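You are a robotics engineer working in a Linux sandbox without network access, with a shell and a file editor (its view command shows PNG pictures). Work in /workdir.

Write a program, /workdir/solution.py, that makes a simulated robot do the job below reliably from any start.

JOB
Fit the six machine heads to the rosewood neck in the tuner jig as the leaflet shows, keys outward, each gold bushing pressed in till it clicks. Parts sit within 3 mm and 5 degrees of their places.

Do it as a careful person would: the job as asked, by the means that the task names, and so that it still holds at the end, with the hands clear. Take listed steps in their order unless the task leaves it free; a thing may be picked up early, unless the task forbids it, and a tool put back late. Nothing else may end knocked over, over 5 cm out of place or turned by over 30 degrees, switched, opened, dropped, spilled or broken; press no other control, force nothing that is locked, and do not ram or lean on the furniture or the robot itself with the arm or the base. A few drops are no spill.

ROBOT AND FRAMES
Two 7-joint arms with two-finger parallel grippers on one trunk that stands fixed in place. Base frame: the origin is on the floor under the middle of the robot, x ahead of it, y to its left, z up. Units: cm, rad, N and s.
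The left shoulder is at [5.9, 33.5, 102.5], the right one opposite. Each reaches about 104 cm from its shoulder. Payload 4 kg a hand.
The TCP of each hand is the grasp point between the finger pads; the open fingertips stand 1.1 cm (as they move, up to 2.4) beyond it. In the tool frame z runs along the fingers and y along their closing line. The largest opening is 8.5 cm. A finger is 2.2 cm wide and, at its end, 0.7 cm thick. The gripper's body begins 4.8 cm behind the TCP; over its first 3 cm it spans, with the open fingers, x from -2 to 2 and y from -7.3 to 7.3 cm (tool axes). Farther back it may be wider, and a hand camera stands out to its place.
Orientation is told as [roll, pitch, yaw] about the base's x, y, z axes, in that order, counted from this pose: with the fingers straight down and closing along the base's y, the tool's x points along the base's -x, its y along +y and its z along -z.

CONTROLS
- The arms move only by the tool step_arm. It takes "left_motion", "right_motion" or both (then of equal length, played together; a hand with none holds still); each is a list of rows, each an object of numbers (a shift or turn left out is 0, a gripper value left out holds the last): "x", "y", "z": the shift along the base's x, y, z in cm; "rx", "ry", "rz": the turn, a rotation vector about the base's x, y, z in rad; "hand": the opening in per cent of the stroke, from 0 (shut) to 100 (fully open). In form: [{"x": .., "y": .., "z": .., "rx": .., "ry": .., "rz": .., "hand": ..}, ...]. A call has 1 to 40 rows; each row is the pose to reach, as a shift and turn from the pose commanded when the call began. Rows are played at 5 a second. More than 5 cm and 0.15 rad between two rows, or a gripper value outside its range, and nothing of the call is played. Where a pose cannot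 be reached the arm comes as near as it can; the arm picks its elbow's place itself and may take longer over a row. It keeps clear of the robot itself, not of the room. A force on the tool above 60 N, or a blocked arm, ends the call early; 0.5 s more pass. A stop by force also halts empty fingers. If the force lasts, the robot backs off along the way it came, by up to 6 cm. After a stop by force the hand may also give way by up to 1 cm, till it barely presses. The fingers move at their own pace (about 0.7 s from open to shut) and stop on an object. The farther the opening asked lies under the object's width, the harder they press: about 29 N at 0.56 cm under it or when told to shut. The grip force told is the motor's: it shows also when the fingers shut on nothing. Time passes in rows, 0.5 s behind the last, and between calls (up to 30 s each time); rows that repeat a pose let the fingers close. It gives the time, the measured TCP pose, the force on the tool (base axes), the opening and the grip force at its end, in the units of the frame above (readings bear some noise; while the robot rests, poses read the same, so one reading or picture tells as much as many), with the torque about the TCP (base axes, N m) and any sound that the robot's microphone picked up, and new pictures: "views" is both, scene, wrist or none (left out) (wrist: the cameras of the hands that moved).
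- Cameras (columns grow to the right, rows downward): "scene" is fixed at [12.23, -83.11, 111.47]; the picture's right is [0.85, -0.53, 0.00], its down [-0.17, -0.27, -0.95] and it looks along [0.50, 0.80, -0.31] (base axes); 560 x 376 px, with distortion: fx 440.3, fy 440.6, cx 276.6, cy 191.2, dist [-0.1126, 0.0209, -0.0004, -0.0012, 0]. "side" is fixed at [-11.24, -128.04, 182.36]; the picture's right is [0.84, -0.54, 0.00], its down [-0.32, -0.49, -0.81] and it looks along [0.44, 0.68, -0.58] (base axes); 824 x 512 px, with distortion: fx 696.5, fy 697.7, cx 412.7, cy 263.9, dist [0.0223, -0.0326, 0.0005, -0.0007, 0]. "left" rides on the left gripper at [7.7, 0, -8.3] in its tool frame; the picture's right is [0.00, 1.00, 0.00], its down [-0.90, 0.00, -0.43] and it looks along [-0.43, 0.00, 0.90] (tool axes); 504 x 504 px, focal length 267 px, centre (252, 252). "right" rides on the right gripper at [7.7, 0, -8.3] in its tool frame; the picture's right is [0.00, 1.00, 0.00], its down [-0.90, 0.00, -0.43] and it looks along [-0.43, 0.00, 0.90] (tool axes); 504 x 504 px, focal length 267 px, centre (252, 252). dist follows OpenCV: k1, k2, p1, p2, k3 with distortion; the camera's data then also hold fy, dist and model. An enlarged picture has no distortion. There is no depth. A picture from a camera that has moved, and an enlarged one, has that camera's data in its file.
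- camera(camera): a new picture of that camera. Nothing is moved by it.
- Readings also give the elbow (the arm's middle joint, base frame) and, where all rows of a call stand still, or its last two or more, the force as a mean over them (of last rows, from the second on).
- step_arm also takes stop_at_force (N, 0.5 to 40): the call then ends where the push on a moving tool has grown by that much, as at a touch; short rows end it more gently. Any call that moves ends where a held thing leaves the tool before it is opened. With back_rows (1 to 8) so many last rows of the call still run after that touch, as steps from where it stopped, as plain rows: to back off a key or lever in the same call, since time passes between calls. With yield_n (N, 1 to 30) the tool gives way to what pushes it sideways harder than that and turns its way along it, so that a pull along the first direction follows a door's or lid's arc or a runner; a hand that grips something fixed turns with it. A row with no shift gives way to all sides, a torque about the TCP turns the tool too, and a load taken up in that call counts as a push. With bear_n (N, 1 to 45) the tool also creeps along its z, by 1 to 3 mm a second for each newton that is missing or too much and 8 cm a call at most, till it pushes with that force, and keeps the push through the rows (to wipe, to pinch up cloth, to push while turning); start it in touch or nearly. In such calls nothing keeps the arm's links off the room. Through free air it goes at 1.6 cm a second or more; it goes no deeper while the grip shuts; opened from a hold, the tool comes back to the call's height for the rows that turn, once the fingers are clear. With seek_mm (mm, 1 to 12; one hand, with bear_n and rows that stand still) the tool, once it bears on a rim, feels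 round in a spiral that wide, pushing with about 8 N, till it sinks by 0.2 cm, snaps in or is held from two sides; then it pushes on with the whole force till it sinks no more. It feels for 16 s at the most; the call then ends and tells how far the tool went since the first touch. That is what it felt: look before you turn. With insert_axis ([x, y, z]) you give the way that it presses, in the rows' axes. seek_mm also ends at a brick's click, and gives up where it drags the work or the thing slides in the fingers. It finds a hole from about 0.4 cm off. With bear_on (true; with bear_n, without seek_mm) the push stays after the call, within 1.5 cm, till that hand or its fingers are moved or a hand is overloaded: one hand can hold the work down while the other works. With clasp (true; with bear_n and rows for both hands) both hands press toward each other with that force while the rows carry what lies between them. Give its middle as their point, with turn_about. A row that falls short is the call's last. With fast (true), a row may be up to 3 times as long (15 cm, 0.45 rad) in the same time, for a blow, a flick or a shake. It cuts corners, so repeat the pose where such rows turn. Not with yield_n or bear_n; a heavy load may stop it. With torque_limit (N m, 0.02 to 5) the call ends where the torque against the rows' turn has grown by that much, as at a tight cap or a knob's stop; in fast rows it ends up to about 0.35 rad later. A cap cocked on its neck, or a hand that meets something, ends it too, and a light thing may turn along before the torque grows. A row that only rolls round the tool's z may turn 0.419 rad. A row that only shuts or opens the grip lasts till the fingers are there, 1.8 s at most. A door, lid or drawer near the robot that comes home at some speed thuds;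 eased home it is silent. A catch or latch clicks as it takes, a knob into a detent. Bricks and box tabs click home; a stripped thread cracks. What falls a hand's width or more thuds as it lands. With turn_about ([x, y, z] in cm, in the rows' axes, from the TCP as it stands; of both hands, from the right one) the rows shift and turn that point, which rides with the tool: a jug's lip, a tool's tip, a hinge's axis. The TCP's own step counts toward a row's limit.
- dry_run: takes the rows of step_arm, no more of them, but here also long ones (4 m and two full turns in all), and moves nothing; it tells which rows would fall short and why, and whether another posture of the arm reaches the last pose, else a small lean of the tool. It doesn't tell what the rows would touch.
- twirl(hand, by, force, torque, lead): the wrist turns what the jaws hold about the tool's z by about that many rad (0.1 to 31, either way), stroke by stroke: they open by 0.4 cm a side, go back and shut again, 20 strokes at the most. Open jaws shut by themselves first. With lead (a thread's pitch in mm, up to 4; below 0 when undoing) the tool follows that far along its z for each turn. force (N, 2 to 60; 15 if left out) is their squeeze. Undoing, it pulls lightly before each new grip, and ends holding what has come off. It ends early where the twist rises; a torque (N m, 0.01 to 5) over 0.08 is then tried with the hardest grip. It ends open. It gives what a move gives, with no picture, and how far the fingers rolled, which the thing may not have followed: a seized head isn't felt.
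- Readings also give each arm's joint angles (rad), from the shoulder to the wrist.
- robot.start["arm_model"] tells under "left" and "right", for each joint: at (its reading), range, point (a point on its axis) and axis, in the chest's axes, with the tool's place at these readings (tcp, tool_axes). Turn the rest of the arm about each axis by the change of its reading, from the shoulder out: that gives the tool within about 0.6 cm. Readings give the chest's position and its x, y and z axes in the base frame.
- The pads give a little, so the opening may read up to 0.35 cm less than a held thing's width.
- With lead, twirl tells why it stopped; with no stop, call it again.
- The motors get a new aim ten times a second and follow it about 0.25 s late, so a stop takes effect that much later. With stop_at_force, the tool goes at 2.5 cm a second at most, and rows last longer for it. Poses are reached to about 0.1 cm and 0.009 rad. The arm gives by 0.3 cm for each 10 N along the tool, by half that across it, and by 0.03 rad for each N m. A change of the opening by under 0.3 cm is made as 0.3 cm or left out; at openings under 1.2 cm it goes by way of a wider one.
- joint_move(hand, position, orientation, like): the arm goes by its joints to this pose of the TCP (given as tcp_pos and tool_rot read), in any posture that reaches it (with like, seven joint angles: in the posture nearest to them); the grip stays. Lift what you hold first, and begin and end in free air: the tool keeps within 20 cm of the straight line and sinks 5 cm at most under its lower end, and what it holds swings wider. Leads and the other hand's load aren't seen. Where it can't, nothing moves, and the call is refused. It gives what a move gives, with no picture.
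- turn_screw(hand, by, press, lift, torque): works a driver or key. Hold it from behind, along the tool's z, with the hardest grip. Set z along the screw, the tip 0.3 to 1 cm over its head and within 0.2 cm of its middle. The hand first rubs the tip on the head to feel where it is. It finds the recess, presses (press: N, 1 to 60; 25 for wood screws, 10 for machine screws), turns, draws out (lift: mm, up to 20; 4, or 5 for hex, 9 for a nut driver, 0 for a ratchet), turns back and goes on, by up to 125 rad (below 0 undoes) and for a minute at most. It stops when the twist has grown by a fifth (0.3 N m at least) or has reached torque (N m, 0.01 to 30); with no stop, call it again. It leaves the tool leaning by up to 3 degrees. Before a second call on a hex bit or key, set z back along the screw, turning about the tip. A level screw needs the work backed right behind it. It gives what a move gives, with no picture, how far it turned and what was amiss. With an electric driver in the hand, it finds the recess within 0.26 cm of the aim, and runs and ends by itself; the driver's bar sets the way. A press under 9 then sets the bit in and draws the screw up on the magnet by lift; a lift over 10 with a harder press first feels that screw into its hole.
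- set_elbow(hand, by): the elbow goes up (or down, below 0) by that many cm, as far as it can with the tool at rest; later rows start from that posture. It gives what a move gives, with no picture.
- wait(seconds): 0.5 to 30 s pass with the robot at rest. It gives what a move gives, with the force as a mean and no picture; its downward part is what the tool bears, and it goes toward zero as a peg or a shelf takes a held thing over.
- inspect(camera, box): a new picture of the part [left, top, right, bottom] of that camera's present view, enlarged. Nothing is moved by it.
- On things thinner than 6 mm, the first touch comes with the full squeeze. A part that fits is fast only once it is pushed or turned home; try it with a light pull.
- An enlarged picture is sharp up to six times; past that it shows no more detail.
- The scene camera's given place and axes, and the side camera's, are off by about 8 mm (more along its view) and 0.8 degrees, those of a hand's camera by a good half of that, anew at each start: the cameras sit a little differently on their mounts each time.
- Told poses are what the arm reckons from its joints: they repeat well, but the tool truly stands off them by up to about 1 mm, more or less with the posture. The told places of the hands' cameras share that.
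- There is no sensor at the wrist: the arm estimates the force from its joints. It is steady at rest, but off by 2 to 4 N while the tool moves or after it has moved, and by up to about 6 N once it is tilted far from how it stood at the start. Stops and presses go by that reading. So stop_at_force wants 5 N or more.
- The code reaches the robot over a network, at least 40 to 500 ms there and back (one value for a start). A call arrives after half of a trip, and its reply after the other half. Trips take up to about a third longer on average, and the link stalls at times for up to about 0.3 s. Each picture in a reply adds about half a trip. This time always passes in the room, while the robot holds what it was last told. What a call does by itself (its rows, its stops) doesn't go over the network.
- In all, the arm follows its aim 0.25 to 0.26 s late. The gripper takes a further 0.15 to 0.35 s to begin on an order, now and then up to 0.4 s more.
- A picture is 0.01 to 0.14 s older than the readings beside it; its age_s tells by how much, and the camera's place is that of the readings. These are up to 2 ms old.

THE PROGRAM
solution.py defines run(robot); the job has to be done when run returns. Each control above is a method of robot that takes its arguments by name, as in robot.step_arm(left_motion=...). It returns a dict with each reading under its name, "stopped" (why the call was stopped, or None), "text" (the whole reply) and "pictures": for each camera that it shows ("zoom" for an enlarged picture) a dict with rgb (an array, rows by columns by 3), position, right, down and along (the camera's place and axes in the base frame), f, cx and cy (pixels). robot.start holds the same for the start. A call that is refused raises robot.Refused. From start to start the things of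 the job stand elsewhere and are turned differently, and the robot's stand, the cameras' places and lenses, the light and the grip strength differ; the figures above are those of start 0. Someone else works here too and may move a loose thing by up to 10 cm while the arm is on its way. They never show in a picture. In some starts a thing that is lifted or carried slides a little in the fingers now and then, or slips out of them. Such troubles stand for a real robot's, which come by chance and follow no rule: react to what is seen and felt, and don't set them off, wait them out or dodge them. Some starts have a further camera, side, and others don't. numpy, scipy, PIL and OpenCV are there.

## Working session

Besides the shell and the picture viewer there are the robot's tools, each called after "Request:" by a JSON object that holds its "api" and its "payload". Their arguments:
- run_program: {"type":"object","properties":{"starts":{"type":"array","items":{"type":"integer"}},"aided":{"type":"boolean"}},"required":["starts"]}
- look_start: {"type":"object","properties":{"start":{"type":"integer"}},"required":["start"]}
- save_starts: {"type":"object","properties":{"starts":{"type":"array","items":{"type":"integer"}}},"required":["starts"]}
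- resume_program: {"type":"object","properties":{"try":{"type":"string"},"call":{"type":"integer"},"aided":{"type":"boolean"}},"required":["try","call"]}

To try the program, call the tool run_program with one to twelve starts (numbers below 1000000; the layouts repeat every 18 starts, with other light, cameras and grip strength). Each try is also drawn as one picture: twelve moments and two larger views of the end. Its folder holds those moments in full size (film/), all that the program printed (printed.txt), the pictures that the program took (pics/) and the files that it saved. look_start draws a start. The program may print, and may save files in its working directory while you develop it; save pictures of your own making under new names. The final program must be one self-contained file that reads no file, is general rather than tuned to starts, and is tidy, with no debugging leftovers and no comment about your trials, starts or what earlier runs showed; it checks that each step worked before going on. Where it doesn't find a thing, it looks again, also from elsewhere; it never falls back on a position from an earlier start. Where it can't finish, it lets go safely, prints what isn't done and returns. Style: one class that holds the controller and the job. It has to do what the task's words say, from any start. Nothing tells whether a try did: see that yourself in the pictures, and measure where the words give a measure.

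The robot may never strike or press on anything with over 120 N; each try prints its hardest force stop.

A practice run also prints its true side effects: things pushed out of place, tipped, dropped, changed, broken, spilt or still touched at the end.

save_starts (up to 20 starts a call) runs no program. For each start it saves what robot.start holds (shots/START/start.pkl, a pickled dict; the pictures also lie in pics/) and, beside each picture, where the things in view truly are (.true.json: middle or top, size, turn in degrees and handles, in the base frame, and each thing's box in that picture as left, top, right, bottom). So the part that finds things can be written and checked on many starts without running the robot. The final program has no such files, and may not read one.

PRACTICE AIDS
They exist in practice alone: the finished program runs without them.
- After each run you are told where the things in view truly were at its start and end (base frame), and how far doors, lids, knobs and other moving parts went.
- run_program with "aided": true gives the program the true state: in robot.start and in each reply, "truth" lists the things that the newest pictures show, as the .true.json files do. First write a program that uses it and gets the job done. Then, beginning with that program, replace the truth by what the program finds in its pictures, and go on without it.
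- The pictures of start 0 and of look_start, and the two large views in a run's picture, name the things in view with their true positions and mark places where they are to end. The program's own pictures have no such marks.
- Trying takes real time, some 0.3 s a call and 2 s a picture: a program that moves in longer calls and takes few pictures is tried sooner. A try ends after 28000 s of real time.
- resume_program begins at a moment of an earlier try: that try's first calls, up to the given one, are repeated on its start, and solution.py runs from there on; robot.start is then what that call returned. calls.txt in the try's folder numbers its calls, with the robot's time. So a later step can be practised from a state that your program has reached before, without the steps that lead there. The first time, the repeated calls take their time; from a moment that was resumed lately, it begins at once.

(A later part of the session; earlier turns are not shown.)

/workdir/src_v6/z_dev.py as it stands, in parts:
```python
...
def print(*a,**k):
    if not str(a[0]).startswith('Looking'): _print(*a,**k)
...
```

Request:
{"api": "run_program", "payload": {"starts": [126,127,128,129,130,131]}}

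```text
start 126: the program ran to its end; ended at 602 s after 358 calls; force stops 0; side effects: none; picture: runs/030_start126/film.png
truly, at the start (base frame, cm): tuner jig middle [73.0, -21.5, 76.0], turned -90.0 degrees; rosewood neck middle [57.3, -22.7, 75.3], turned -86.0 degrees; machine head middle [57.5, 26.6, 76.9], turned -86.0 degrees; machine head middle [53.4, 21.3, 76.9], turned 107.0 degrees; machine head middle [79.7, 15.4, 76.9], turned -38.0 degrees; machine head middle [58.5, 16.3, 76.9], turned 66.0 degrees; machine head middle [70.3, 21.8, 76.9], turned -75.0 degrees; machine head middle [70.3, 11.5, 76.9], turned -146.0 degrees; gold bushing middle [70.6, 16.9, 75.6], turned -67.0 degrees; gold bushing middle [60.7, 7.5, 74.7], turned -134.0 degrees; gold bushing middle [75.1, 11.2, 75.6], turned -66.0 degrees; gold bushing middle [81.0, 26.5, 75.6], turned 180.0 degrees; gold bushing middle [81.0, 20.5, 75.6], turned 180.0 degrees; gold bushing middle [71.2, 28.3, 75.6], turned -130.0 degrees; tuner board middle [68.5, 20.5, 74.9], turned -90.0 degrees; grey t-shirt middle [66.5, 45.6, 78.1], its own corners (two of the hem, then the upper outer ends) [[52.9, 50.0, 74.2], [66.5, 47.4, 74.1], [57.9, 37.9, 74.3], [59.5, 53.4, 74.1]], the middle of its top edge [80.4, 44.7, 74.9], 13% lying open
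truly, at the end (base frame, cm): tuner jig middle [73.0, -21.5, 76.0], turned -90.0 degrees; rosewood neck middle [73.0, -22.4, 78.0], turned -90.0 degrees; machine head middle [77.0, -7.3, 77.4], turned -90.0 degrees; machine head middle [77.0, -3.2, 77.4], turned -90.0 degrees; machine head middle [69.0, 0.8, 77.4], turned 90.0 degrees; machine head middle [69.0, -3.3, 77.4], turned 90.0 degrees; machine head middle [77.0, 0.7, 77.4], turned -90.0 degrees; machine head middle [69.1, -7.2, 77.4], turned 90.0 degrees; gold bushing middle [75.5, 0.8, 78.2], turned -91.0 degrees; gold bushing middle [70.5, 0.8, 78.2], turned -118.0 degrees; gold bushing middle [70.5, -7.2, 78.2], turned -74.0 degrees; gold bushing middle [75.5, -7.2, 78.2], turned 166.0 degrees; gold bushing middle [75.5, -3.2, 78.2], turned 168.0 degrees; gold bushing middle [70.5, -3.2, 78.2], turned -156.0 degrees; grey t-shirt middle [66.5, 45.6, 78.1], its own corners (two of the hem, then the upper outer ends) [[52.9, 50.0, 74.2], [66.5, 47.4, 74.1], [57.9, 37.9, 74.3], [59.5, 53.4, 74.1]], the middle of its top edge [80.4, 44.7, 74.9], 13% lying open; tuner board middle [68.5, 20.5, 74.9], turned -90.0 degrees
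Done. Machine heads in their pockets: 6 of 6. Neck laid over the posts: yes. Bushings pressed in: 6 of 6. Hands clear: yes.

start 127: the program ran to its end; ended at 748 s after 444 calls; force stops 0; side effects: none; picture: runs/030_start127/film.png
truly, at the start (base frame, cm): tuner jig middle [73.0, -21.5, 76.0], turned -90.0 degrees; rosewood neck middle [57.2, -22.3, 75.3], turned -92.0 degrees; machine head middle [51.5, 28.3, 76.5], turned 99.0 degrees; machine head middle [57.5, 20.6, 76.9], turned -86.0 degrees; machine head middle [52.8, 12.0, 76.9], turned 134.0 degrees; machine head middle [62.9, 15.6, 76.9], turned -84.0 degrees; machine head middle [58.8, 27.3, 76.9], turned 51.0 degrees; machine head middle [61.5, 8.0, 76.1], turned 135.0 degrees; gold bushing middle [71.7, 23.0, 75.6], turned -171.0 degrees; gold bushing middle [73.1, 26.2, 75.6], turned 100.0 degrees; gold bushing middle [72.7, 15.3, 75.6], turned -20.0 degrees; gold bushing middle [81.0, 29.4, 75.6], turned 91.0 degrees; gold bushing middle [81.0, 20.5, 75.6], turned 180.0 degrees; gold bushing middle [82.8, 11.6, 75.6], turned 36.0 degrees; tuner board middle [68.5, 20.5, 74.9], turned -90.0 degrees
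truly, at the end (base frame, cm): tuner jig middle [73.0, -21.5, 76.0], turned -90.0 degrees; rosewood neck middle [73.1, -22.3, 78.0], turned -90.0 degrees; machine head middle [69.1, -3.2, 77.4], turned 90.0 degrees; machine head middle [77.1, 0.8, 77.4], turned -90.0 degrees; machine head middle [69.1, 0.8, 77.4], turned 90.0 degrees; machine head middle [77.0, -3.2, 77.4], turned -90.0 degrees; machine head middle [77.1, -7.2, 77.4], turned -90.0 degrees; machine head middle [69.1, -7.2, 77.4], turned 90.0 degrees; gold bushing middle [70.6, 0.8, 78.2], turned -169.0 degrees; gold bushing middle [70.6, -7.2, 78.2], turned 44.0 degrees; gold bushing middle [75.6, 0.8, 78.2], turned -30.0 degrees; gold bushing middle [75.6, -3.2, 78.2], turned 27.0 degrees; gold bushing middle [75.6, -7.2, 78.2], turned 172.0 degrees; gold bushing middle [70.6, -3.2, 78.2], turned 31.0 degrees; grey t-shirt middle [66.5, 45.6, 78.1], its own corners (two of the hem, then the upper outer ends) [[52.9, 50.0, 74.2], [66.5, 47.4, 74.1], [57.9, 37.9, 74.3], [59.5, 53.5, 74.1]], the middle of its top edge [80.4, 44.7, 74.9], 13% lying open; tuner board middle [68.5, 20.5, 74.9], turned -90.0 degrees
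Looking afresh: the left hand did not arrive: stopped in row 5 (left hand): the held thing left the tool; the commanded pose is now the measured one
Looking afresh: a machine head was not found where it was thought to be
Done. Machine heads in their pockets: 6 of 6. Neck laid over the posts: yes. Bushings pressed in: 6 of 6. Hands clear: yes.

start 128: the program ran to its end; ended at 735 s after 442 calls; force stops 0; side effects: none; picture: runs/030_start128/film.png
truly, at the start (base frame, cm): tuner jig middle [73.0, -16.5, 76.0], turned -90.0 degrees; rosewood neck middle [57.3, -15.8, 75.3], turned -91.0 degrees; machine head middle [57.5, 31.6, 76.9], turned -86.0 degrees; machine head middle [57.5, 25.6, 76.9], turned -86.0 degrees; machine head middle [55.6, 19.8, 76.9], turned -121.0 degrees; machine head middle [68.8, 30.6, 76.9], turned 73.0 degrees; machine head middle [68.8, 24.8, 76.9], turned 133.0 degrees; machine head middle [69.3, 19.5, 76.9], turned 87.0 degrees; gold bushing middle [76.0, 31.5, 75.6], turned 180.0 degrees; gold bushing middle [62.5, 26.3, 75.6], turned -124.0 degrees; gold bushing middle [58.9, 14.4, 74.7], turned 81.0 degrees; gold bushing middle [82.8, 29.4, 75.6], turned 97.0 degrees; gold bushing middle [81.0, 25.5, 75.6], turned 180.0 degrees; gold bushing middle [81.0, 19.5, 75.6], turned 180.0 degrees; tuner board middle [68.5, 25.5, 74.9], turned -90.0 degrees; grey t-shirt middle [66.5, 50.6, 78.1], its own corners (two of the hem, then the upper outer ends) [[52.9, 55.0, 74.2], [66.5, 52.4, 74.1], [57.9, 42.9, 74.3], [59.5, 58.4, 74.1]], the middle of its top edge [80.5, 49.7, 74.9], 13% lying open
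truly, at the end (base frame, cm): tuner jig middle [73.0, -16.5, 76.0], turned -90.0 degrees; rosewood neck middle [72.9, -17.4, 78.0], turned -90.0 degrees; machine head middle [77.0, -2.3, 77.4], turned -91.0 degrees; machine head middle [77.0, 1.7, 77.4], turned -90.0 degrees; machine head middle [77.0, 5.7, 77.4], turned -90.0 degrees; machine head middle [69.0, 5.7, 77.4], turned 91.0 degrees; machine head middle [69.0, 1.8, 77.4], turned 89.0 degrees; machine head middle [69.0, -2.2, 77.4], turned 89.0 degrees; gold bushing middle [75.5, 5.7, 78.2], turned 165.0 degrees; gold bushing middle [70.5, 1.8, 78.2], turned -126.0 degrees; gold bushing middle [70.5, 5.8, 78.2], turned 141.0 degrees; gold bushing middle [70.5, -2.2, 78.2], turned 78.0 degrees; gold bushing middle [75.5, -2.3, 78.2], turned 171.0 degrees; gold bushing middle [75.5, 1.7, 78.2], turned 171.0 degrees; tuner board middle [68.5, 25.5, 74.9], turned -90.0 degrees; grey t-shirt middle [66.5, 50.6, 78.1], its own corners (two of the hem, then the upper outer ends) [[52.9, 55.0, 74.2], [66.5, 52.4, 74.1], [57.9, 42.9, 74.3], [59.5, 58.4, 74.1]], the middle of its top edge [80.5, 49.7, 74.9], 13% lying open
Looking afresh: the left hand did not arrive: stopped in row 7 (left hand): the held thing left the tool; the commanded pose is now the measured one
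Looking afresh: the neck could not be lifted
Done. Machine heads in their pockets: 6 of 6. Neck laid over the posts: yes. Bushings pressed in: 6 of 6. Hands clear: yes.

start 129: the program ran to its end; ended at 950 s after 494 calls; force stops 0; side effects: none; picture: runs/030_start129/film.png
truly, at the start (base frame, cm): tuner jig middle [73.0, -26.5, 76.0], turned -90.0 degrees; rosewood neck middle [56.0, -26.1, 75.3], turned -91.0 degrees; machine head middle [61.9, 24.5, 76.9], turned -25.0 degrees; machine head middle [57.5, 15.6, 76.9], turned -86.0 degrees; machine head middle [57.5, 9.5, 76.9], turned -90.0 degrees; machine head middle [73.8, 8.7, 76.9], turned -170.0 degrees; machine head middle [66.0, 15.3, 76.9], turned -96.0 degrees; machine head middle [64.1, 8.2, 76.9], turned -69.0 degrees; gold bushing middle [77.8, 8.1, 75.6], turned -72.0 degrees; gold bushing middle [76.6, 19.2, 75.6], turned -93.0 degrees; gold bushing middle [69.8, 10.3, 75.6], turned -44.0 degrees; gold bushing middle [82.5, 14.6, 75.6], turned -77.0 degrees; gold bushing middle [71.6, 23.1, 75.6], turned 31.0 degrees; gold bushing middle [81.8, 3.1, 74.7], turned -42.0 degrees; grey t-shirt middle [66.5, 40.6, 78.1], its own corners (two of the hem, then the upper outer ends) [[52.9, 45.0, 74.2], [66.5, 42.4, 74.1], [57.9, 32.9, 74.3], [59.5, 48.5, 74.1]], the middle of its top edge [80.4, 39.7, 74.9], 13% lying open; tuner board middle [68.5, 15.5, 74.9], turned -90.0 degrees
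truly, at the end (base frame, cm): tuner jig middle [73.0, -26.5, 76.0], turned -90.0 degrees; rosewood neck middle [73.0, -27.4, 78.0], turned -90.0 degrees; machine head middle [69.0, -8.3, 77.4], turned 90.0 degrees; machine head middle [76.9, -4.3, 77.4], turned -90.0 degrees; machine head middle [76.9, -8.3, 77.4], turned -90.0 degrees; machine head middle [77.0, -12.3, 77.4], turned -90.0 degrees; machine head middle [69.0, -12.3, 77.4], turned 90.0 degrees; machine head middle [69.0, -4.3, 77.4], turned 90.0 degrees; gold bushing middle [75.4, -4.3, 78.2], turned -80.0 degrees; gold bushing middle [75.4, -12.3, 78.2], turned -63.0 degrees; gold bushing middle [70.4, -8.3, 78.2], turned -49.0 degrees; gold bushing middle [75.4, -8.3, 78.2], turned -98.0 degrees; gold bushing middle [70.4, -4.3, 78.2], turned -6.0 degrees; gold bushing middle [70.4, -12.3, 78.2], turned 110.0 degrees; grey t-shirt middle [66.5, 40.6, 78.1], its own corners (two of the hem, then the upper outer ends) [[52.9, 45.0, 74.2], [66.5, 42.4, 74.1], [57.9, 32.9, 74.3], [59.5, 48.5, 74.1]], the middle of its top edge [80.4, 39.7, 74.9], 13% lying open; tuner board middle [68.5, 15.5, 74.9], turned -90.0 degrees
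Looking afresh: the neck could not be lifted
Done. Machine heads in their pockets: 6 of 6. Neck laid over the posts: yes. Bushings pressed in: 6 of 6. Hands clear: yes.

start 130: the program ran to its end; ended at 602 s after 360 calls; force stops 0; side effects: none; picture: runs/030_start130/film.png
truly, at the start (base frame, cm): tuner jig middle [73.0, -21.5, 76.0], turned -90.0 degrees; rosewood neck middle [56.2, -25.3, 75.3], turned -94.0 degrees; machine head middle [57.5, 26.6, 76.9], turned -86.0 degrees; machine head middle [57.5, 20.6, 76.9], turned -86.0 degrees; machine head middle [57.5, 14.5, 76.9], turned -90.0 degrees; machine head middle [65.5, 12.0, 76.9], turned -11.0 degrees; machine head middle [66.6, 19.0, 76.9], turned 113.0 degrees; machine head middle [58.3, 9.4, 76.0], turned -99.0 degrees; gold bushing middle [71.8, 17.6, 75.6], turned 69.0 degrees; gold bushing middle [78.8, 11.2, 75.6], turned 3.0 degrees; gold bushing middle [72.4, 10.2, 74.7], turned 159.0 degrees; gold bushing middle [82.5, 29.3, 75.6], turned 49.0 degrees; gold bushing middle [72.1, 28.9, 75.6], turned -2.0 degrees; gold bushing middle [81.0, 14.5, 75.6], turned 180.0 degrees; tuner board middle [68.5, 20.5, 74.9], turned -90.0 degrees; grey t-shirt middle [66.5, 45.6, 78.1], its own corners (two of the hem, then the upper outer ends) [[52.9, 50.0, 74.2], [66.5, 47.4, 74.1], [57.9, 37.9, 74.3], [59.5, 53.4, 74.1]], the middle of its top edge [80.4, 44.7, 74.9], 13% lying open
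truly, at the end (base frame, cm): tuner jig middle [73.0, -21.5, 76.0], turned -90.0 degrees; rosewood neck middle [73.0, -22.4, 78.0], turned -90.0 degrees; machine head middle [69.1, -3.2, 77.4], turned 89.0 degrees; machine head middle [77.0, -7.2, 77.4], turned -90.0 degrees; machine head middle [77.0, -3.3, 77.4], turned -90.0 degrees; machine head middle [69.1, 0.7, 77.4], turned 91.0 degrees; machine head middle [77.0, 0.7, 77.4], turned -91.0 degrees; machine head middle [69.1, -7.2, 77.4], turned 90.0 degrees; gold bushing middle [70.5, -7.2, 78.2], turned 35.0 degrees; gold bushing middle [75.6, 0.8, 78.2], turned -8.0 degrees; gold bushing middle [70.6, -3.2, 78.2], turned -144.0 degrees; gold bushing middle [75.6, -3.2, 78.2], turned -17.0 degrees; gold bushing middle [70.6, 0.8, 78.2], turned 37.0 degrees; gold bushing middle [75.5, -7.2, 78.2], turned 168.0 degrees; grey t-shirt middle [66.5, 45.6, 78.1], its own corners (two of the hem, then the upper outer ends) [[52.9, 50.0, 74.2], [66.5, 47.4, 74.1], [57.9, 37.9, 74.3], [59.5, 53.4, 74.1]], the middle of its top edge [80.4, 44.7, 74.9], 13% lying open; tuner board middle [68.5, 20.5, 74.9], turned -90.0 degrees
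Done. Machine heads in their pockets: 6 of 6. Neck laid over the posts: yes. Bushings pressed in: 6 of 6. Hands clear: yes.

start 131: the program ran to its end; ended at 1082 s after 604 calls; force stops 0; side effects: none; picture: runs/030_start131/film.png
truly, at the start (base frame, cm): tuner jig middle [73.0, -26.5, 76.0], turned -90.0 degrees; rosewood neck middle [55.0, -28.2, 75.3], turned -92.0 degrees; machine head middle [57.2, 22.0, 76.9], turned -86.0 degrees; machine head middle [52.2, 17.6, 76.9], turned 94.0 degrees; machine head middle [57.2, 9.9, 76.9], turned -90.0 degrees; machine head middle [65.7, 21.8, 76.9], turned -93.0 degrees; machine head middle [66.9, 16.8, 76.9], turned 171.0 degrees; machine head middle [65.2, 10.9, 76.9], turned 88.0 degrees; gold bushing middle [71.3, 15.6, 75.6], turned -147.0 degrees; gold bushing middle [57.3, 4.4, 74.7], turned -103.0 degrees; gold bushing middle [73.8, 9.9, 75.6], turned 24.0 degrees; gold bushing middle [80.7, 21.9, 75.6], turned 180.0 degrees; gold bushing middle [82.6, 14.1, 75.6], turned 83.0 degrees; gold bushing middle [80.4, 19.0, 75.6], turned -8.0 degrees; tuner board middle [68.2, 15.9, 74.9], turned -90.0 degrees; grey t-shirt middle [66.5, 40.6, 78.1], its own corners (two of the hem, then the upper outer ends) [[52.9, 45.0, 74.2], [66.5, 42.4, 74.1], [57.9, 32.9, 74.3], [59.5, 48.5, 74.1]], the middle of its top edge [80.4, 39.7, 74.9], 13% lying open
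truly, at the end (base frame, cm): tuner jig middle [72.9, -26.4, 76.0], turned -90.0 degrees; rosewood neck middle [72.9, -27.3, 78.0], turned -90.0 degrees; machine head middle [68.9, -8.2, 77.4], turned 90.0 degrees; machine head middle [76.8, -8.1, 77.4], turned -90.0 degrees; machine head middle [76.8, -4.1, 77.4], turned -90.0 degrees; machine head middle [76.9, -12.1, 77.4], turned -90.0 degrees; machine head middle [68.9, -4.2, 77.4], turned 90.0 degrees; machine head middle [68.9, -12.2, 77.4], turned 90.0 degrees; gold bushing middle [70.4, -12.1, 78.2], turned -113.0 degrees; gold bushing middle [70.3, -4.1, 78.2], turned -49.0 degrees; gold bushing middle [70.3, -8.1, 78.2], turned -8.0 degrees; gold bushing middle [75.3, -8.1, 78.2], turned 168.0 degrees; gold bushing middle [75.3, -4.1, 78.2], turned 65.0 degrees; gold bushing middle [75.4, -12.1, 78.2], turned 31.0 degrees; grey t-shirt middle [66.5, 40.6, 78.1], its own corners (two of the hem, then the upper outer ends) [[52.9, 45.0, 74.2], [66.5, 42.4, 74.1], [57.9, 32.9, 74.3], [59.5, 48.5, 74.1]], the middle of its top edge [80.4, 39.7, 74.9], 13% lying open; tuner board middle [68.2, 15.9, 74.9], turned -90.0 degrees
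Looking afresh: a machine head does not go into its pocket
Looking afresh: the left hand did not arrive: stopped in row 9 (left hand): the held thing left the tool; the commanded pose is now the measured one
Looking afresh: a machine head was not found where it was thought to be
Looking afresh: a machine head does not go into its pocket
Done. Machine heads in their pockets: 6 of 6. Neck laid over the posts: yes. Bushings pressed in: 6 of 6. Hands clear: yes.
```

```bash
cd /workdir && grep -n -B28 -A14 "the neck could not be lifted" solution.py; for s in 127 128 129 131; do echo "== $s"; ls runs/030_start$s; cat runs/030_start$s/printed.txt; grep -n -i -E "left the tool|thud|slid|stopped" runs/030_start$s/calls.txt | cut -c1-220 | head -20; done; head -5 runs/030_start128/calls.txt | cut -c1-300
```

```text
1546-    def take_neck(self):
1547-        """Grip the neck at its balance point with the right hand and lift it above the posts.
1548-
1549-        However the neck lies, it is gripped from above, as if it lay level.
1550-        """
1551-        holes, self.neck_moved = place(self.neck, HEADSTOCK * UP), True
1552-        self.measure_neck(self.look_from(overhead(holes, 22), holes, 9.0), SLIDING, self.neck)
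1553-
1554-        def as_if_level():
1555-            along = self.neck[:3, 1]
1556-            level = flat((0, 0, 0), np.arctan2(-along[0], along[1]))
1557-            return with_point_at(level, NECK_BALANCE, place(self.neck, NECK_BALANCE))
1558-
1559-        grips = [with_corner_at(tool_pose(NECK_BALANCE, np.pi / 2, lean), NECK_WIDTH,
1560-                                NECK_BALANCE - (0, np.sign(lean) * 0.6, 0.9))
1561-                 for lean in np.array([15, 25, 5, -15]) * DEG]
1562-        ends = np.array([as_if_level(), raised(self.jig, BODY_HEIGHT)])
1563-        grip = min(grips, key=lambda grip: max(strain(RIGHT, ends @ grip).max(), 1.0))
1564-        self.travel(RIGHT, raised(as_if_level() @ grip, 5), 7.8)
1565-        self.measure_neck(self.look(holes, 9.0), SLIDING, self.neck)
1566-        self.shift(RIGHT, as_if_level() @ grip)
1567-        self.measure_neck(self.look(holes, 9.0), SLIDING, self.neck)
1568-        if self.set_opening(RIGHT, 0) < NECK_WIDTH / 2:
1569-            raise RuntimeError("the fingers did not close on the neck")
1570-        self.neck_in_hand = inverse(self.tool(RIGHT)) @ as_if_level()
1571-        low_edge = place(self.neck, corners_of(NECK["solids"][0]))[:, 2].min()
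1572-        rise = max(self.jig[2, 3] + POST_TOP + 1.5 - low_edge, 4.0 * (tilt_of(self.neck) > 2 * DEG))
1573-        if not self.move(RIGHT, [raised(self.aim[RIGHT], rise)], step=1.0):
1574:            raise RuntimeError("the neck could not be lifted")
1575-
1576-    def put_neck_back(self):
1577-        """Carry the neck level to where it lay at first, and lower it till it touches."""
1578-        home = self.neck_home @ inverse(self.neck_in_hand)
1579-        above = raised(home, max(self.aim[RIGHT][2, 3] - home[2, 3], 4))
1580-        if not self.move(RIGHT, [above, raised(home, 4)], step=1.5):
1581-            raise RuntimeError("the neck could not be carried back")
1582-        self.lower(RIGHT, [home], 8)
1583-        self.neck, self.neck_in_hand = self.neck_home, None
1584-        self.set_opening(RIGHT, 7.8)
1585-        self.park(RIGHT)
1586-
1587-    def lay_neck(self):
1588-        """Lower the neck over the six posts and into the cradle."""
== 127
calls.txt
film
film.png
pics
printed.txt
solution.py
Looking afresh: the left hand did not arrive: stopped in row 5 (left hand): the held thing left the tool; the commanded pose is now the measured one
Looking afresh: a machine head was not found where it was thought to be
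Done. Machine heads in their pockets: 6 of 6. Neck laid over the posts: yes. Bushings pressed in: 6 of 6. Hands clear: yes.
== 128
calls.txt
film
film.png
pics
printed.txt
solution.py
Looking afresh: the left hand did not arrive: stopped in row 7 (left hand): the held thing left the tool; the commanded pose is now the measured one
Looking afresh: the neck could not be lifted
Done. Machine heads in their pockets: 6 of 6. Neck laid over the posts: yes. Bushings pressed in: 6 of 6. Hands clear: yes.
== 129
calls.txt
film
film.png
pics
printed.txt
solution.py
Looking afresh: the neck could not be lifted
Done. Machine heads in their pockets: 6 of 6. Neck laid over the posts: yes. Bushings pressed in: 6 of 6. Hands clear: yes.
== 131
calls.txt
film
film.png
pics
printed.txt
solution.py
Looking afresh: a machine head does not go into its pocket
Looking afresh: the left hand did not arrive: stopped in row 9 (left hand): the held thing left the tool; the commanded pose is now the measured one
Looking afresh: a machine head was not found where it was thought to be
Looking afresh: a machine head does not go into its pocket
Done. Machine heads in their pockets: 6 of 6. Neck laid over the posts: yes. Bushings pressed in: 6 of 6. Hands clear: yes.
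1 1.2 s step_arm
2 3.5 s joint_move
3 4.8 s step_arm
4 13.6 s joint_move
5 17.2 s step_arm
```

View /workdir/runs/030_start131/film.png

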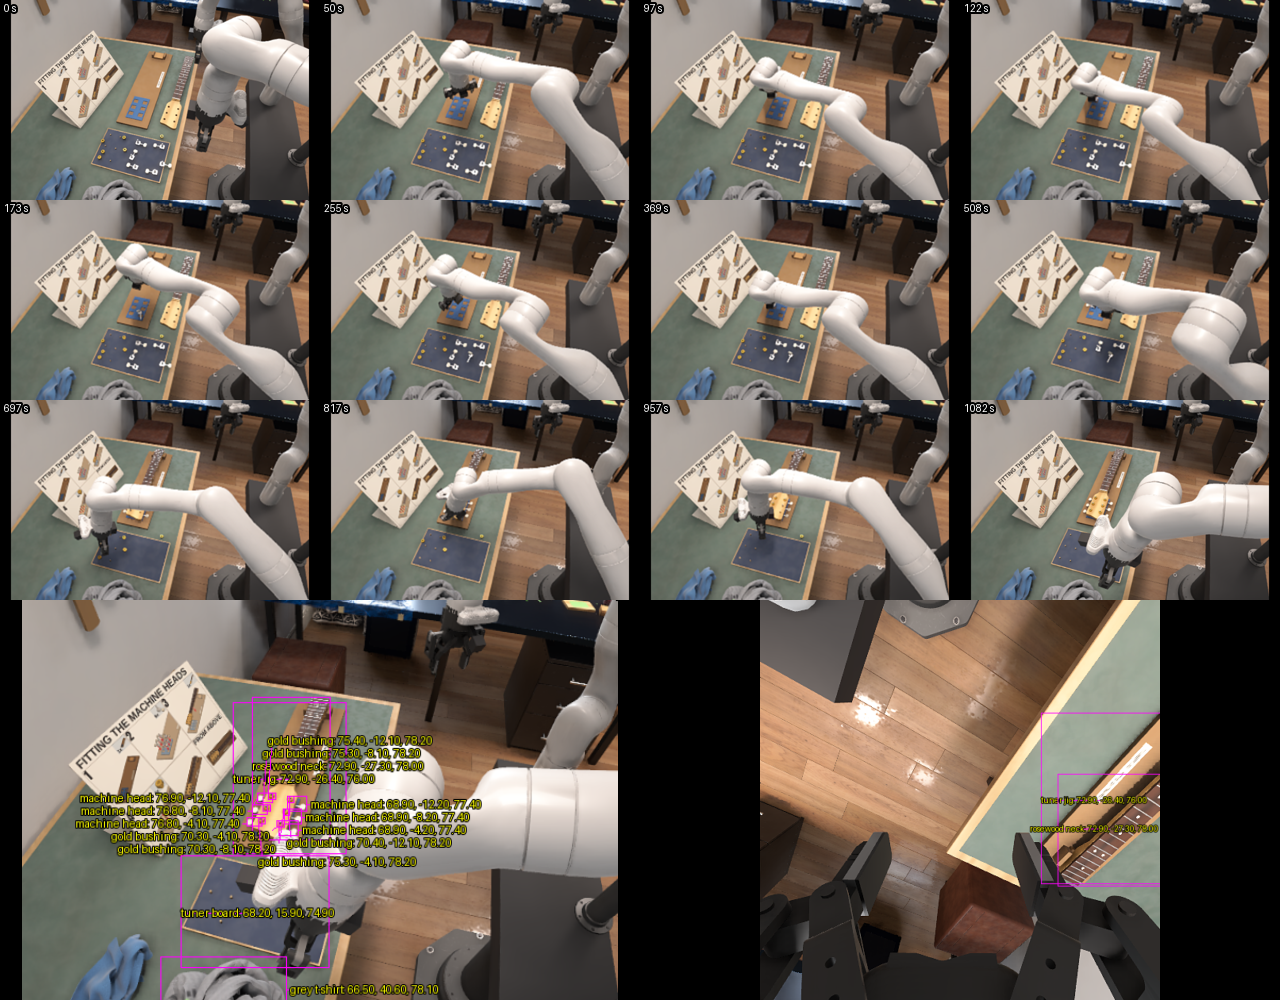

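```bash
cd /workdir && grep -n -A34 "    def move(self" solution.py; for s in 128 129; do echo "== $s"; ls runs/030_start$s/film; ls runs/030_start$s/pics | wc -l; sed -n 130,235p runs/030_start$s/calls.txt | awk '{printf "%s:%s:%s  ", $1,$2,$4} END {print ""}'; done; cat runs/029_start114/printed.txt
```

```text
996:    def move(self, hand, goals, opening=None, step=4.0, touch=None, bearing_on=False):
997-        """Go through the goals, at most till the force grows by touch. Tells if they were reached.
998-
999-        Rows count from the last commanded pose, which is not told. It is kept in self.aim and
1000-        corrected by the readings whenever the hand is free.
1001-        """
1002-        path = path_through(hand, [self.aim[hand], *goals], step) + goals[-1:]
1003-        limit = {} if touch is None else {"stop_at_force": touch}
1004-        while path:
1005-            count = 40 if np.linalg.norm(turn_between(path[0], path[:20][-1])) < 1 else 20
1006-            part, path = path[:count], path[count:]
1007-            rows = rows_along(self.aim[hand], part, opening)
1008-            reply = self.robot.step_arm(**{hand + "_motion": rows}, **limit)
1009-            self.reading.update(reply)
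1010-            self.aim[hand] = part[-1]
1011-            if reply["stopped"] or "out of reach" in reply["text"]:
1012-                self.aim[hand] = self.tool(hand)
1013-                return False
1014-        if not bearing_on:
1015-            aim, tool = self.aim[hand], self.tool(hand)
1016-            share = 1.0 if distance(aim, tool) > 0.22 else 0.25
1017-            aim = turned(aim, share * turn_between(aim, tool), aim[:3, 3])
1018-            self.aim[hand] = frame(share * (tool[:3, 3] - aim[:3, 3])) @ aim
1019-        return True
1020-
1021-    def route(self, start, goal):
1022-        """Up, across just above all that stands on the table, and down to the goal.
1023-
1024-        A held part is first taken away from the table's edge.
1025-        """
1026-        hang, inland = 4.5, 0.0
1027-        if self.held:
1028-            thing, in_tool = self.held
1029-            hang = max(3.2, *(tool[2, 3] - hull_of(thing, tool @ in_tool)[:, 2].min()
1030-                              for tool in [start] + path_between(LEFT, start, goal, 50, 0.3)))
== 128
00_0s.png
01_32s.png
02_77s.png
03_104s.png
04_131s.png
05_166s.png
06_235s.png
07_293s.png
08_365s.png
09_453s.png
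10_629s.png
11_735s.png
312
130:211.5:step_arm  131:213.1:step_arm  132:213.2:inspect  133:215.0:step_arm  134:215.1:inspect  135:217.1:step_arm  136:217.2:inspect  137:218.5:dry_run  138:223.2:step_arm  139:224.6:step_arm  140:224.8:inspect  141:227.1:step_arm  142:229.0:step_arm  143:232.6:step_arm  144:234.6:step_arm  145:234.8:inspect  146:235.1:inspect  147:237.6:step_arm  148:237.7:inspect  149:239.5:step_arm  150:241.3:step_arm  151:244.4:step_arm  152:244.5:inspect  153:246.4:step_arm  154:246.6:inspect  155:248.5:step_arm  156:248.7:inspect  157:249.7:dry_run  158:251.7:step_arm  159:251.9:inspect  160:254.2:step_arm  161:255.9:step_arm  162:259.3:step_arm  163:261.3:step_arm  164:261.5:inspect  165:261.7:inspect  166:264.2:step_arm  167:264.4:inspect  168:266.1:step_arm  169:267.8:step_arm  170:272.4:step_arm  171:272.6:inspect  172:274.5:step_arm  173:274.7:inspect  174:276.6:step_arm  175:276.7:inspect  176:277.8:dry_run  177:280.5:step_arm  178:280.6:inspect  179:283.0:step_arm  180:284.8:step_arm  181:288.4:step_arm  182:290.5:step_arm  183:290.6:inspect  184:290.9:inspect  185:293.4:step_arm  186:293.5:inspect  187:295.3:step_arm  188:296.9:step_arm  189:300.0:step_arm  190:300.2:inspect  191:302.2:step_arm  192:302.3:inspect  193:304.6:step_arm  194:304.8:inspect  195:309.5:step_arm  196:309.6:inspect  197:312.8:step_arm  198:312.9:inspect  199:315.8:step_arm  200:316.0:inspect  201:318.4:step_arm  202:319.8:step_arm  203:321.5:step_arm  204:323.5:step_arm  205:326.9:joint_move  206:328.2:step_arm  207:330.0:step_arm  208:335.2:joint_move  209:338.6:step_arm  210:338.8:camera  211:341.0:step_arm  212:341.2:camera  213:342.7:step_arm  214:342.9:camera  215:344.4:step_arm  216:344.5:camera  217:346.0:step_arm  218:346.2:camera  219:348.4:step_arm  220:348.6:camera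  221:350.1:step_arm  222:350.2:camera  223:355.3:step_arm  224:355.7:inspect  225:357.7:step_arm  226:357.8:inspect  227:360.1:step_arm  228:360.3:inspect  229:365.1:step_arm  230:365.2:camera  231:366.8:step_arm  232:366.9:camera  233:368.7:step_arm  234:368.8:camera  235:370.4:step_arm  
== 129
00_0s.png
01_43s.png
02_86s.png
03_125s.png
04_180s.png
05_229s.png
06_321s.png
07_403s.png
08_556s.png
09_761s.png
10_844s.png
11_950s.png
342
130:247.8:step_arm  131:248.1:inspect  132:248.8:inspect  133:251.7:step_arm  134:252.1:inspect  135:254.2:step_arm  136:256.1:step_arm  137:258.8:step_arm  138:259.2:inspect  139:261.5:step_arm  140:261.8:inspect  141:264.4:step_arm  142:264.8:inspect  143:266.0:dry_run  144:268.1:step_arm  145:268.5:inspect  146:271.2:step_arm  147:273.2:step_arm  148:278.1:step_arm  149:281.0:step_arm  150:283.3:step_arm  151:283.7:inspect  152:284.3:inspect  153:287.2:step_arm  154:287.6:inspect  155:289.7:step_arm  156:291.6:step_arm  157:296.6:step_arm  158:298.2:step_arm  159:298.6:inspect  160:300.7:step_arm  161:301.1:inspect  162:303.4:step_arm  163:303.8:inspect  164:304.8:dry_run  165:309.7:step_arm  166:311.0:step_arm  167:311.3:inspect  168:314.1:step_arm  169:316.2:step_arm  170:321.2:step_arm  171:323.5:step_arm  172:325.7:step_arm  173:326.1:inspect  174:326.7:inspect  175:329.6:step_arm  176:330.0:inspect  177:332.3:step_arm  178:334.2:step_arm  179:339.0:step_arm  180:339.4:inspect  181:341.8:step_arm  182:342.2:inspect  183:344.7:step_arm  184:345.1:inspect  185:348.4:step_arm  186:348.9:inspect  187:351.9:step_arm  188:352.3:inspect  189:355.6:step_arm  190:356.0:inspect  191:358.3:step_arm  192:360.2:step_arm  193:362.1:step_arm  194:364.4:step_arm  195:367.4:joint_move  196:369.0:step_arm  197:371.1:step_arm  198:376.4:joint_move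  199:380.5:step_arm  200:380.9:camera  201:382.8:step_arm  202:383.2:camera  203:385.3:step_arm  204:385.7:camera  205:387.6:step_arm  206:388.0:camera  207:389.8:step_arm  208:390.2:camera  209:392.1:step_arm  210:392.5:camera  211:394.4:step_arm  212:394.8:camera  213:399.8:step_arm  214:400.2:inspect  215:402.8:step_arm  216:403.2:inspect  217:405.8:step_arm  218:406.2:inspect  219:410.2:step_arm  220:410.6:camera  221:413.3:step_arm  222:413.8:camera  223:415.6:step_arm  224:416.0:camera  225:417.9:step_arm  226:418.3:camera  227:420.2:step_arm  228:420.7:camera  229:422.6:step_arm  230:423.0:camera  231:424.9:step_arm  232:425.3:camera  233:429.6:step_arm  234:430.0:inspect  235:432.6:step_arm  
Looking afresh: the left hand did not arrive: stopped in row 18 (left hand): the held thing left the tool; the commanded pose is now the measured one
Looking afresh: the left hand did not arrive: stopped in row 8 (left hand): the held thing left the tool; the commanded pose is now the measured one
Looking afresh: a machine head was not found where it was thought to be
Looking afresh: a machine head was not found where it was thought to be
Looking afresh: the neck has left the fingers
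Looking afresh: the left hand did not arrive: stopped in row 15 (left hand): the held thing left the tool; the commanded pose is now the measured one
Done. Machine heads in their pockets: 6 of 6. Neck laid over the posts: yes. Bushings pressed in: 6 of 6. Hands clear: yes.
```

```bash
cd /workdir && cmp solution.py final_029.py && cat > solution.py <<'EOF'
def run(robot):
    print(robot.start.get("stopped"))
    print(robot.start["text"][:900])
EOF
echo probe in place
```

```text
probe in place
```

Request:
{"api": "resume_program", "payload": {"try": "030_start128", "call": 202}}

```text
start 128: the program ran to its end; ended at 320 s after 0 calls; force stops 0; side effects: none; picture: runs/031_start128/film.png
truly, at the start (base frame, cm): tuner jig middle [73.0, -16.5, 76.0], turned -90.0 degrees; rosewood neck middle [57.3, -15.8, 75.3], turned -91.0 degrees; machine head middle [57.5, 31.6, 76.9], turned -86.0 degrees; machine head middle [57.5, 25.6, 76.9], turned -86.0 degrees; machine head middle [55.6, 19.8, 76.9], turned -121.0 degrees; machine head middle [68.8, 30.6, 76.9], turned 73.0 degrees; machine head middle [68.8, 24.8, 76.9], turned 133.0 degrees; machine head middle [69.3, 19.5, 76.9], turned 87.0 degrees; gold bushing middle [76.0, 31.5, 75.6], turned 180.0 degrees; gold bushing middle [62.5, 26.3, 75.6], turned -124.0 degrees; gold bushing middle [58.9, 14.4, 74.7], turned 81.0 degrees; gold bushing middle [82.8, 29.4, 75.6], turned 97.0 degrees; gold bushing middle [81.0, 25.5, 75.6], turned 180.0 degrees; gold bushing middle [81.0, 19.5, 75.6], turned 180.0 degrees; tuner board middle [68.5, 25.5, 74.9], turned -90.0 degrees; grey t-shirt middle [66.5, 50.6, 78.1], its own corners (two of the hem, then the upper outer ends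) [[52.9, 55.0, 74.2], [66.5, 52.4, 74.1], [57.9, 42.9, 74.3], [59.5, 58.4, 74.1]], the middle of its top edge [80.5, 49.7, 74.9], 13% lying open
truly, at the end (base frame, cm): tuner jig middle [73.0, -16.5, 76.0], turned -90.0 degrees; rosewood neck middle [57.5, -15.8, 75.3], turned -91.0 degrees; machine head middle [77.0, -2.3, 77.4], turned -90.0 degrees; machine head middle [77.0, 1.7, 77.4], turned -89.0 degrees; machine head middle [77.0, 5.7, 77.4], turned -89.0 degrees; machine head middle [69.0, 5.8, 77.4], turned 91.0 degrees; machine head middle [69.1, 1.8, 77.4], turned 88.0 degrees; machine head middle [69.0, -2.2, 77.4], turned 89.0 degrees; gold bushing middle [76.0, 31.5, 75.6], turned 180.0 degrees; gold bushing middle [62.5, 26.3, 75.6], turned -124.0 degrees; gold bushing middle [58.9, 14.4, 74.7], turned 81.0 degrees; gold bushing middle [82.8, 29.4, 75.6], turned 97.0 degrees; gold bushing middle [81.0, 25.5, 75.6], turned 180.0 degrees; gold bushing middle [81.0, 19.5, 75.6], turned 180.0 degrees; tuner board middle [68.5, 25.5, 74.9], turned -90.0 degrees; machine head leaflet middle [102.7, -10.5, 87.3], turned -110.0 degrees
stopped in row 5 (right hand): the held thing left the tool; the commanded pose is now the measured one
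time_s: 319.8
left_tcp_pos: [57.81, 6.66, 86.67]
left_tool_rot: [-0.004, 0.445, 1.571]
left_contact_force: [-0.4, 0.7, -0.9]
left_ft_torque: [0.05, -0.08, 0.12]
left_opening: 8.51
left_finger_force: 0.1
left_joint angles: [0.056, 0.768, -0.326, 1.475, -0.279, 0.813, 1.471]
left_elbow: [35.12, 31.91, 132.9]
right_tcp_pos: [57.46, -15.9, 80.72]
right_tool_rot: [0.002, 0.263, -1.59]
right_contact_force: [0.2, -2.6, -2.5]
right_ft_torque: [0.55, 0.06, -0.17]
right_opening: 0.13
right_finger_force: 1.4
right_joint angles: [0.002, 0.803, -0.288, 1.557, -0.075, 0.745, 1.408]
right_elbow: [36.11, -33.5, 131.8]
right joints allow a turn about the tool's z of: [5.236, -2.443]
chest position: [0.0, 0.01, 102.48]
chest axes: [[1.0, 0.0, 0.0], [0.0, 1.0, 0.0], [0.0, 0.0, 1.0]]
stopped in row 5 (right hand): the held thing left the tool; the commanded pose is now the measured one
```

Request:
{"api": "resume_program", "payload": {"try": "030_start129", "call": 192}}

```text
start 129: the program ran to its end; ended at 360 s after 0 calls; force stops 0; side effects: none; picture: runs/032_start129/film.png
truly, at the start (base frame, cm): tuner jig middle [73.0, -26.5, 76.0], turned -90.0 degrees; rosewood neck middle [56.0, -26.1, 75.3], turned -91.0 degrees; machine head middle [61.9, 24.5, 76.9], turned -25.0 degrees; machine head middle [57.5, 15.6, 76.9], turned -86.0 degrees; machine head middle [57.5, 9.5, 76.9], turned -90.0 degrees; machine head middle [73.8, 8.7, 76.9], turned -170.0 degrees; machine head middle [66.0, 15.3, 76.9], turned -96.0 degrees; machine head middle [64.1, 8.2, 76.9], turned -69.0 degrees; gold bushing middle [77.8, 8.1, 75.6], turned -72.0 degrees; gold bushing middle [76.6, 19.2, 75.6], turned -93.0 degrees; gold bushing middle [69.8, 10.3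, 75.6], turned -44.0 degrees; gold bushing middle [82.5, 14.6, 75.6], turned -77.0 degrees; gold bushing middle [71.6, 23.1, 75.6], turned 31.0 degrees; gold bushing middle [81.8, 3.1, 74.7], turned -42.0 degrees; grey t-shirt middle [66.5, 40.6, 78.1], its own corners (two of the hem, then the upper outer ends) [[52.9, 45.0, 74.2], [66.5, 42.4, 74.1], [57.9, 32.9, 74.3], [59.5, 48.5, 74.1]], the middle of its top edge [80.4, 39.7, 74.9], 13% lying open; tuner board middle [68.5, 15.5, 74.9], turned -90.0 degrees
truly, at the end (base frame, cm): tuner jig middle [73.0, -26.5, 76.0], turned -90.0 degrees; rosewood neck middle [56.3, -26.1, 75.3], turned -91.0 degrees; machine head middle [69.0, -8.3, 77.4], turned 93.0 degrees; machine head middle [77.0, -4.3, 77.4], turned -90.0 degrees; machine head middle [77.0, -8.2, 77.4], turned -90.0 degrees; machine head middle [77.0, -12.2, 77.4], turned -89.0 degrees; machine head middle [69.0, -12.2, 77.4], turned 91.0 degrees; machine head middle [69.0, -4.2, 77.4], turned 92.0 degrees; gold bushing middle [77.8, 8.1, 75.6], turned -72.0 degrees; gold bushing middle [76.6, 19.2, 75.6], turned -93.0 degrees; gold bushing middle [69.8, 10.3, 75.6], turned -44.0 degrees; gold bushing middle [82.5, 14.6, 75.6], turned -77.0 degrees; gold bushing middle [71.6, 23.1, 75.6], turned 31.0 degrees; gold bushing middle [81.8, 3.1, 74.7], turned -42.0 degrees; tuner board middle [68.5, 15.5, 74.9], turned -90.0 degrees
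stopped in row 6 (right hand): the held thing left the tool; the commanded pose is now the measured one
time_s: 360.2
left_tcp_pos: [56.26, -3.74, 86.47]
left_tool_rot: [-0.002, 0.445, 1.569]
left_contact_force: [-0.7, 2.5, 0.2]
left_ft_torque: [-0.41, -0.09, 0.0]
left_opening: 8.51
left_finger_force: 0.1
left_joint angles: [0.435, 0.782, 0.002, 1.398, -0.553, 0.843, 1.487]
left_elbow: [33.09, 21.02, 132.3]
right_tcp_pos: [56.2, -26.26, 81.56]
right_tool_rot: [-0.002, 0.258, -1.579]
right_contact_force: [-0.9, 0.1, 0.5]
right_ft_torque: [-0.02, -0.28, -0.09]
right_opening: 0.11
right_finger_force: 2.3
right_joint angles: [-0.213, 0.759, -0.304, 1.623, -0.073, 0.78, 1.602]
right_elbow: [33.99, -39.6, 133.1]
right joints allow a turn about the tool's z of: [5.411, -2.443]
chest position: [-0.01, -0.01, 102.48]
chest axes: [[1.0, 0.0, 0.0], [0.0, 1.0, 0.0], [0.0, 0.0, 1.0]]
stopped in row 6 (right hand): the held thing left the tool; the commanded pose is now the measured one
```

```bash
cd /workdir && cp final_029.py solution.py && cmp solution.py runs/030_start126/solution.py && cmp solution.py runs/029_start114/solution.py && python3 -m py_compile solution.py && wc -l solution.py && echo "final restored"; for d in runs/029_start* runs/030_start*; do echo "$d slips=$(grep -c -E 'left the tool|left the fingers|could not be lifted' $d/printed.txt) $(tail -1 $d/printed.txt | cut -c1-5)"; done; cat runs/029_start*/printed.txt runs/030_start*/printed.txt | sed -E 's/row [0-9]+/row N/' | sort | uniq -c | sort -rn | cut -c1-200
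```

```text
1718 solution.py
final restored
runs/029_start114 slips=4 Done.
runs/029_start115 slips=1 Done.
runs/029_start116 slips=0 Done.
runs/029_start117 slips=2 Done.
runs/029_start118 slips=0 Done.
runs/029_start119 slips=0 Done.
runs/029_start120 slips=0 Done.
runs/029_start121 slips=0 Done.
runs/029_start122 slips=0 Done.
runs/029_start123 slips=3 Done.
runs/029_start124 slips=1 Done.
runs/029_start125 slips=0 Done.
runs/030_start126 slips=0 Done.
runs/030_start127 slips=1 Done.
runs/030_start128 slips=2 Done.
runs/030_start129 slips=1 Done.
runs/030_start130 slips=0 Done.
runs/030_start131 slips=1 Done.
     18 Done. Machine heads in their pockets: 6 of 6. Neck laid over the posts: yes. Bushings pressed in: 6 of 6. Hands clear: yes.
     13 Looking afresh: the left hand did not arrive: stopped in row N (left hand): the held thing left the tool; the commanded pose is now the measured one
      5 Looking afresh: a machine head was not found where it was thought to be
      3 Looking afresh: a machine head does not go into its pocket
      2 Looking afresh: the neck could not be lifted
      2 Looking afresh: the fingers did not close on a bushing
      2 Looking afresh: a bushing has been moved
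      1 Looking afresh: the neck has left the fingers
```

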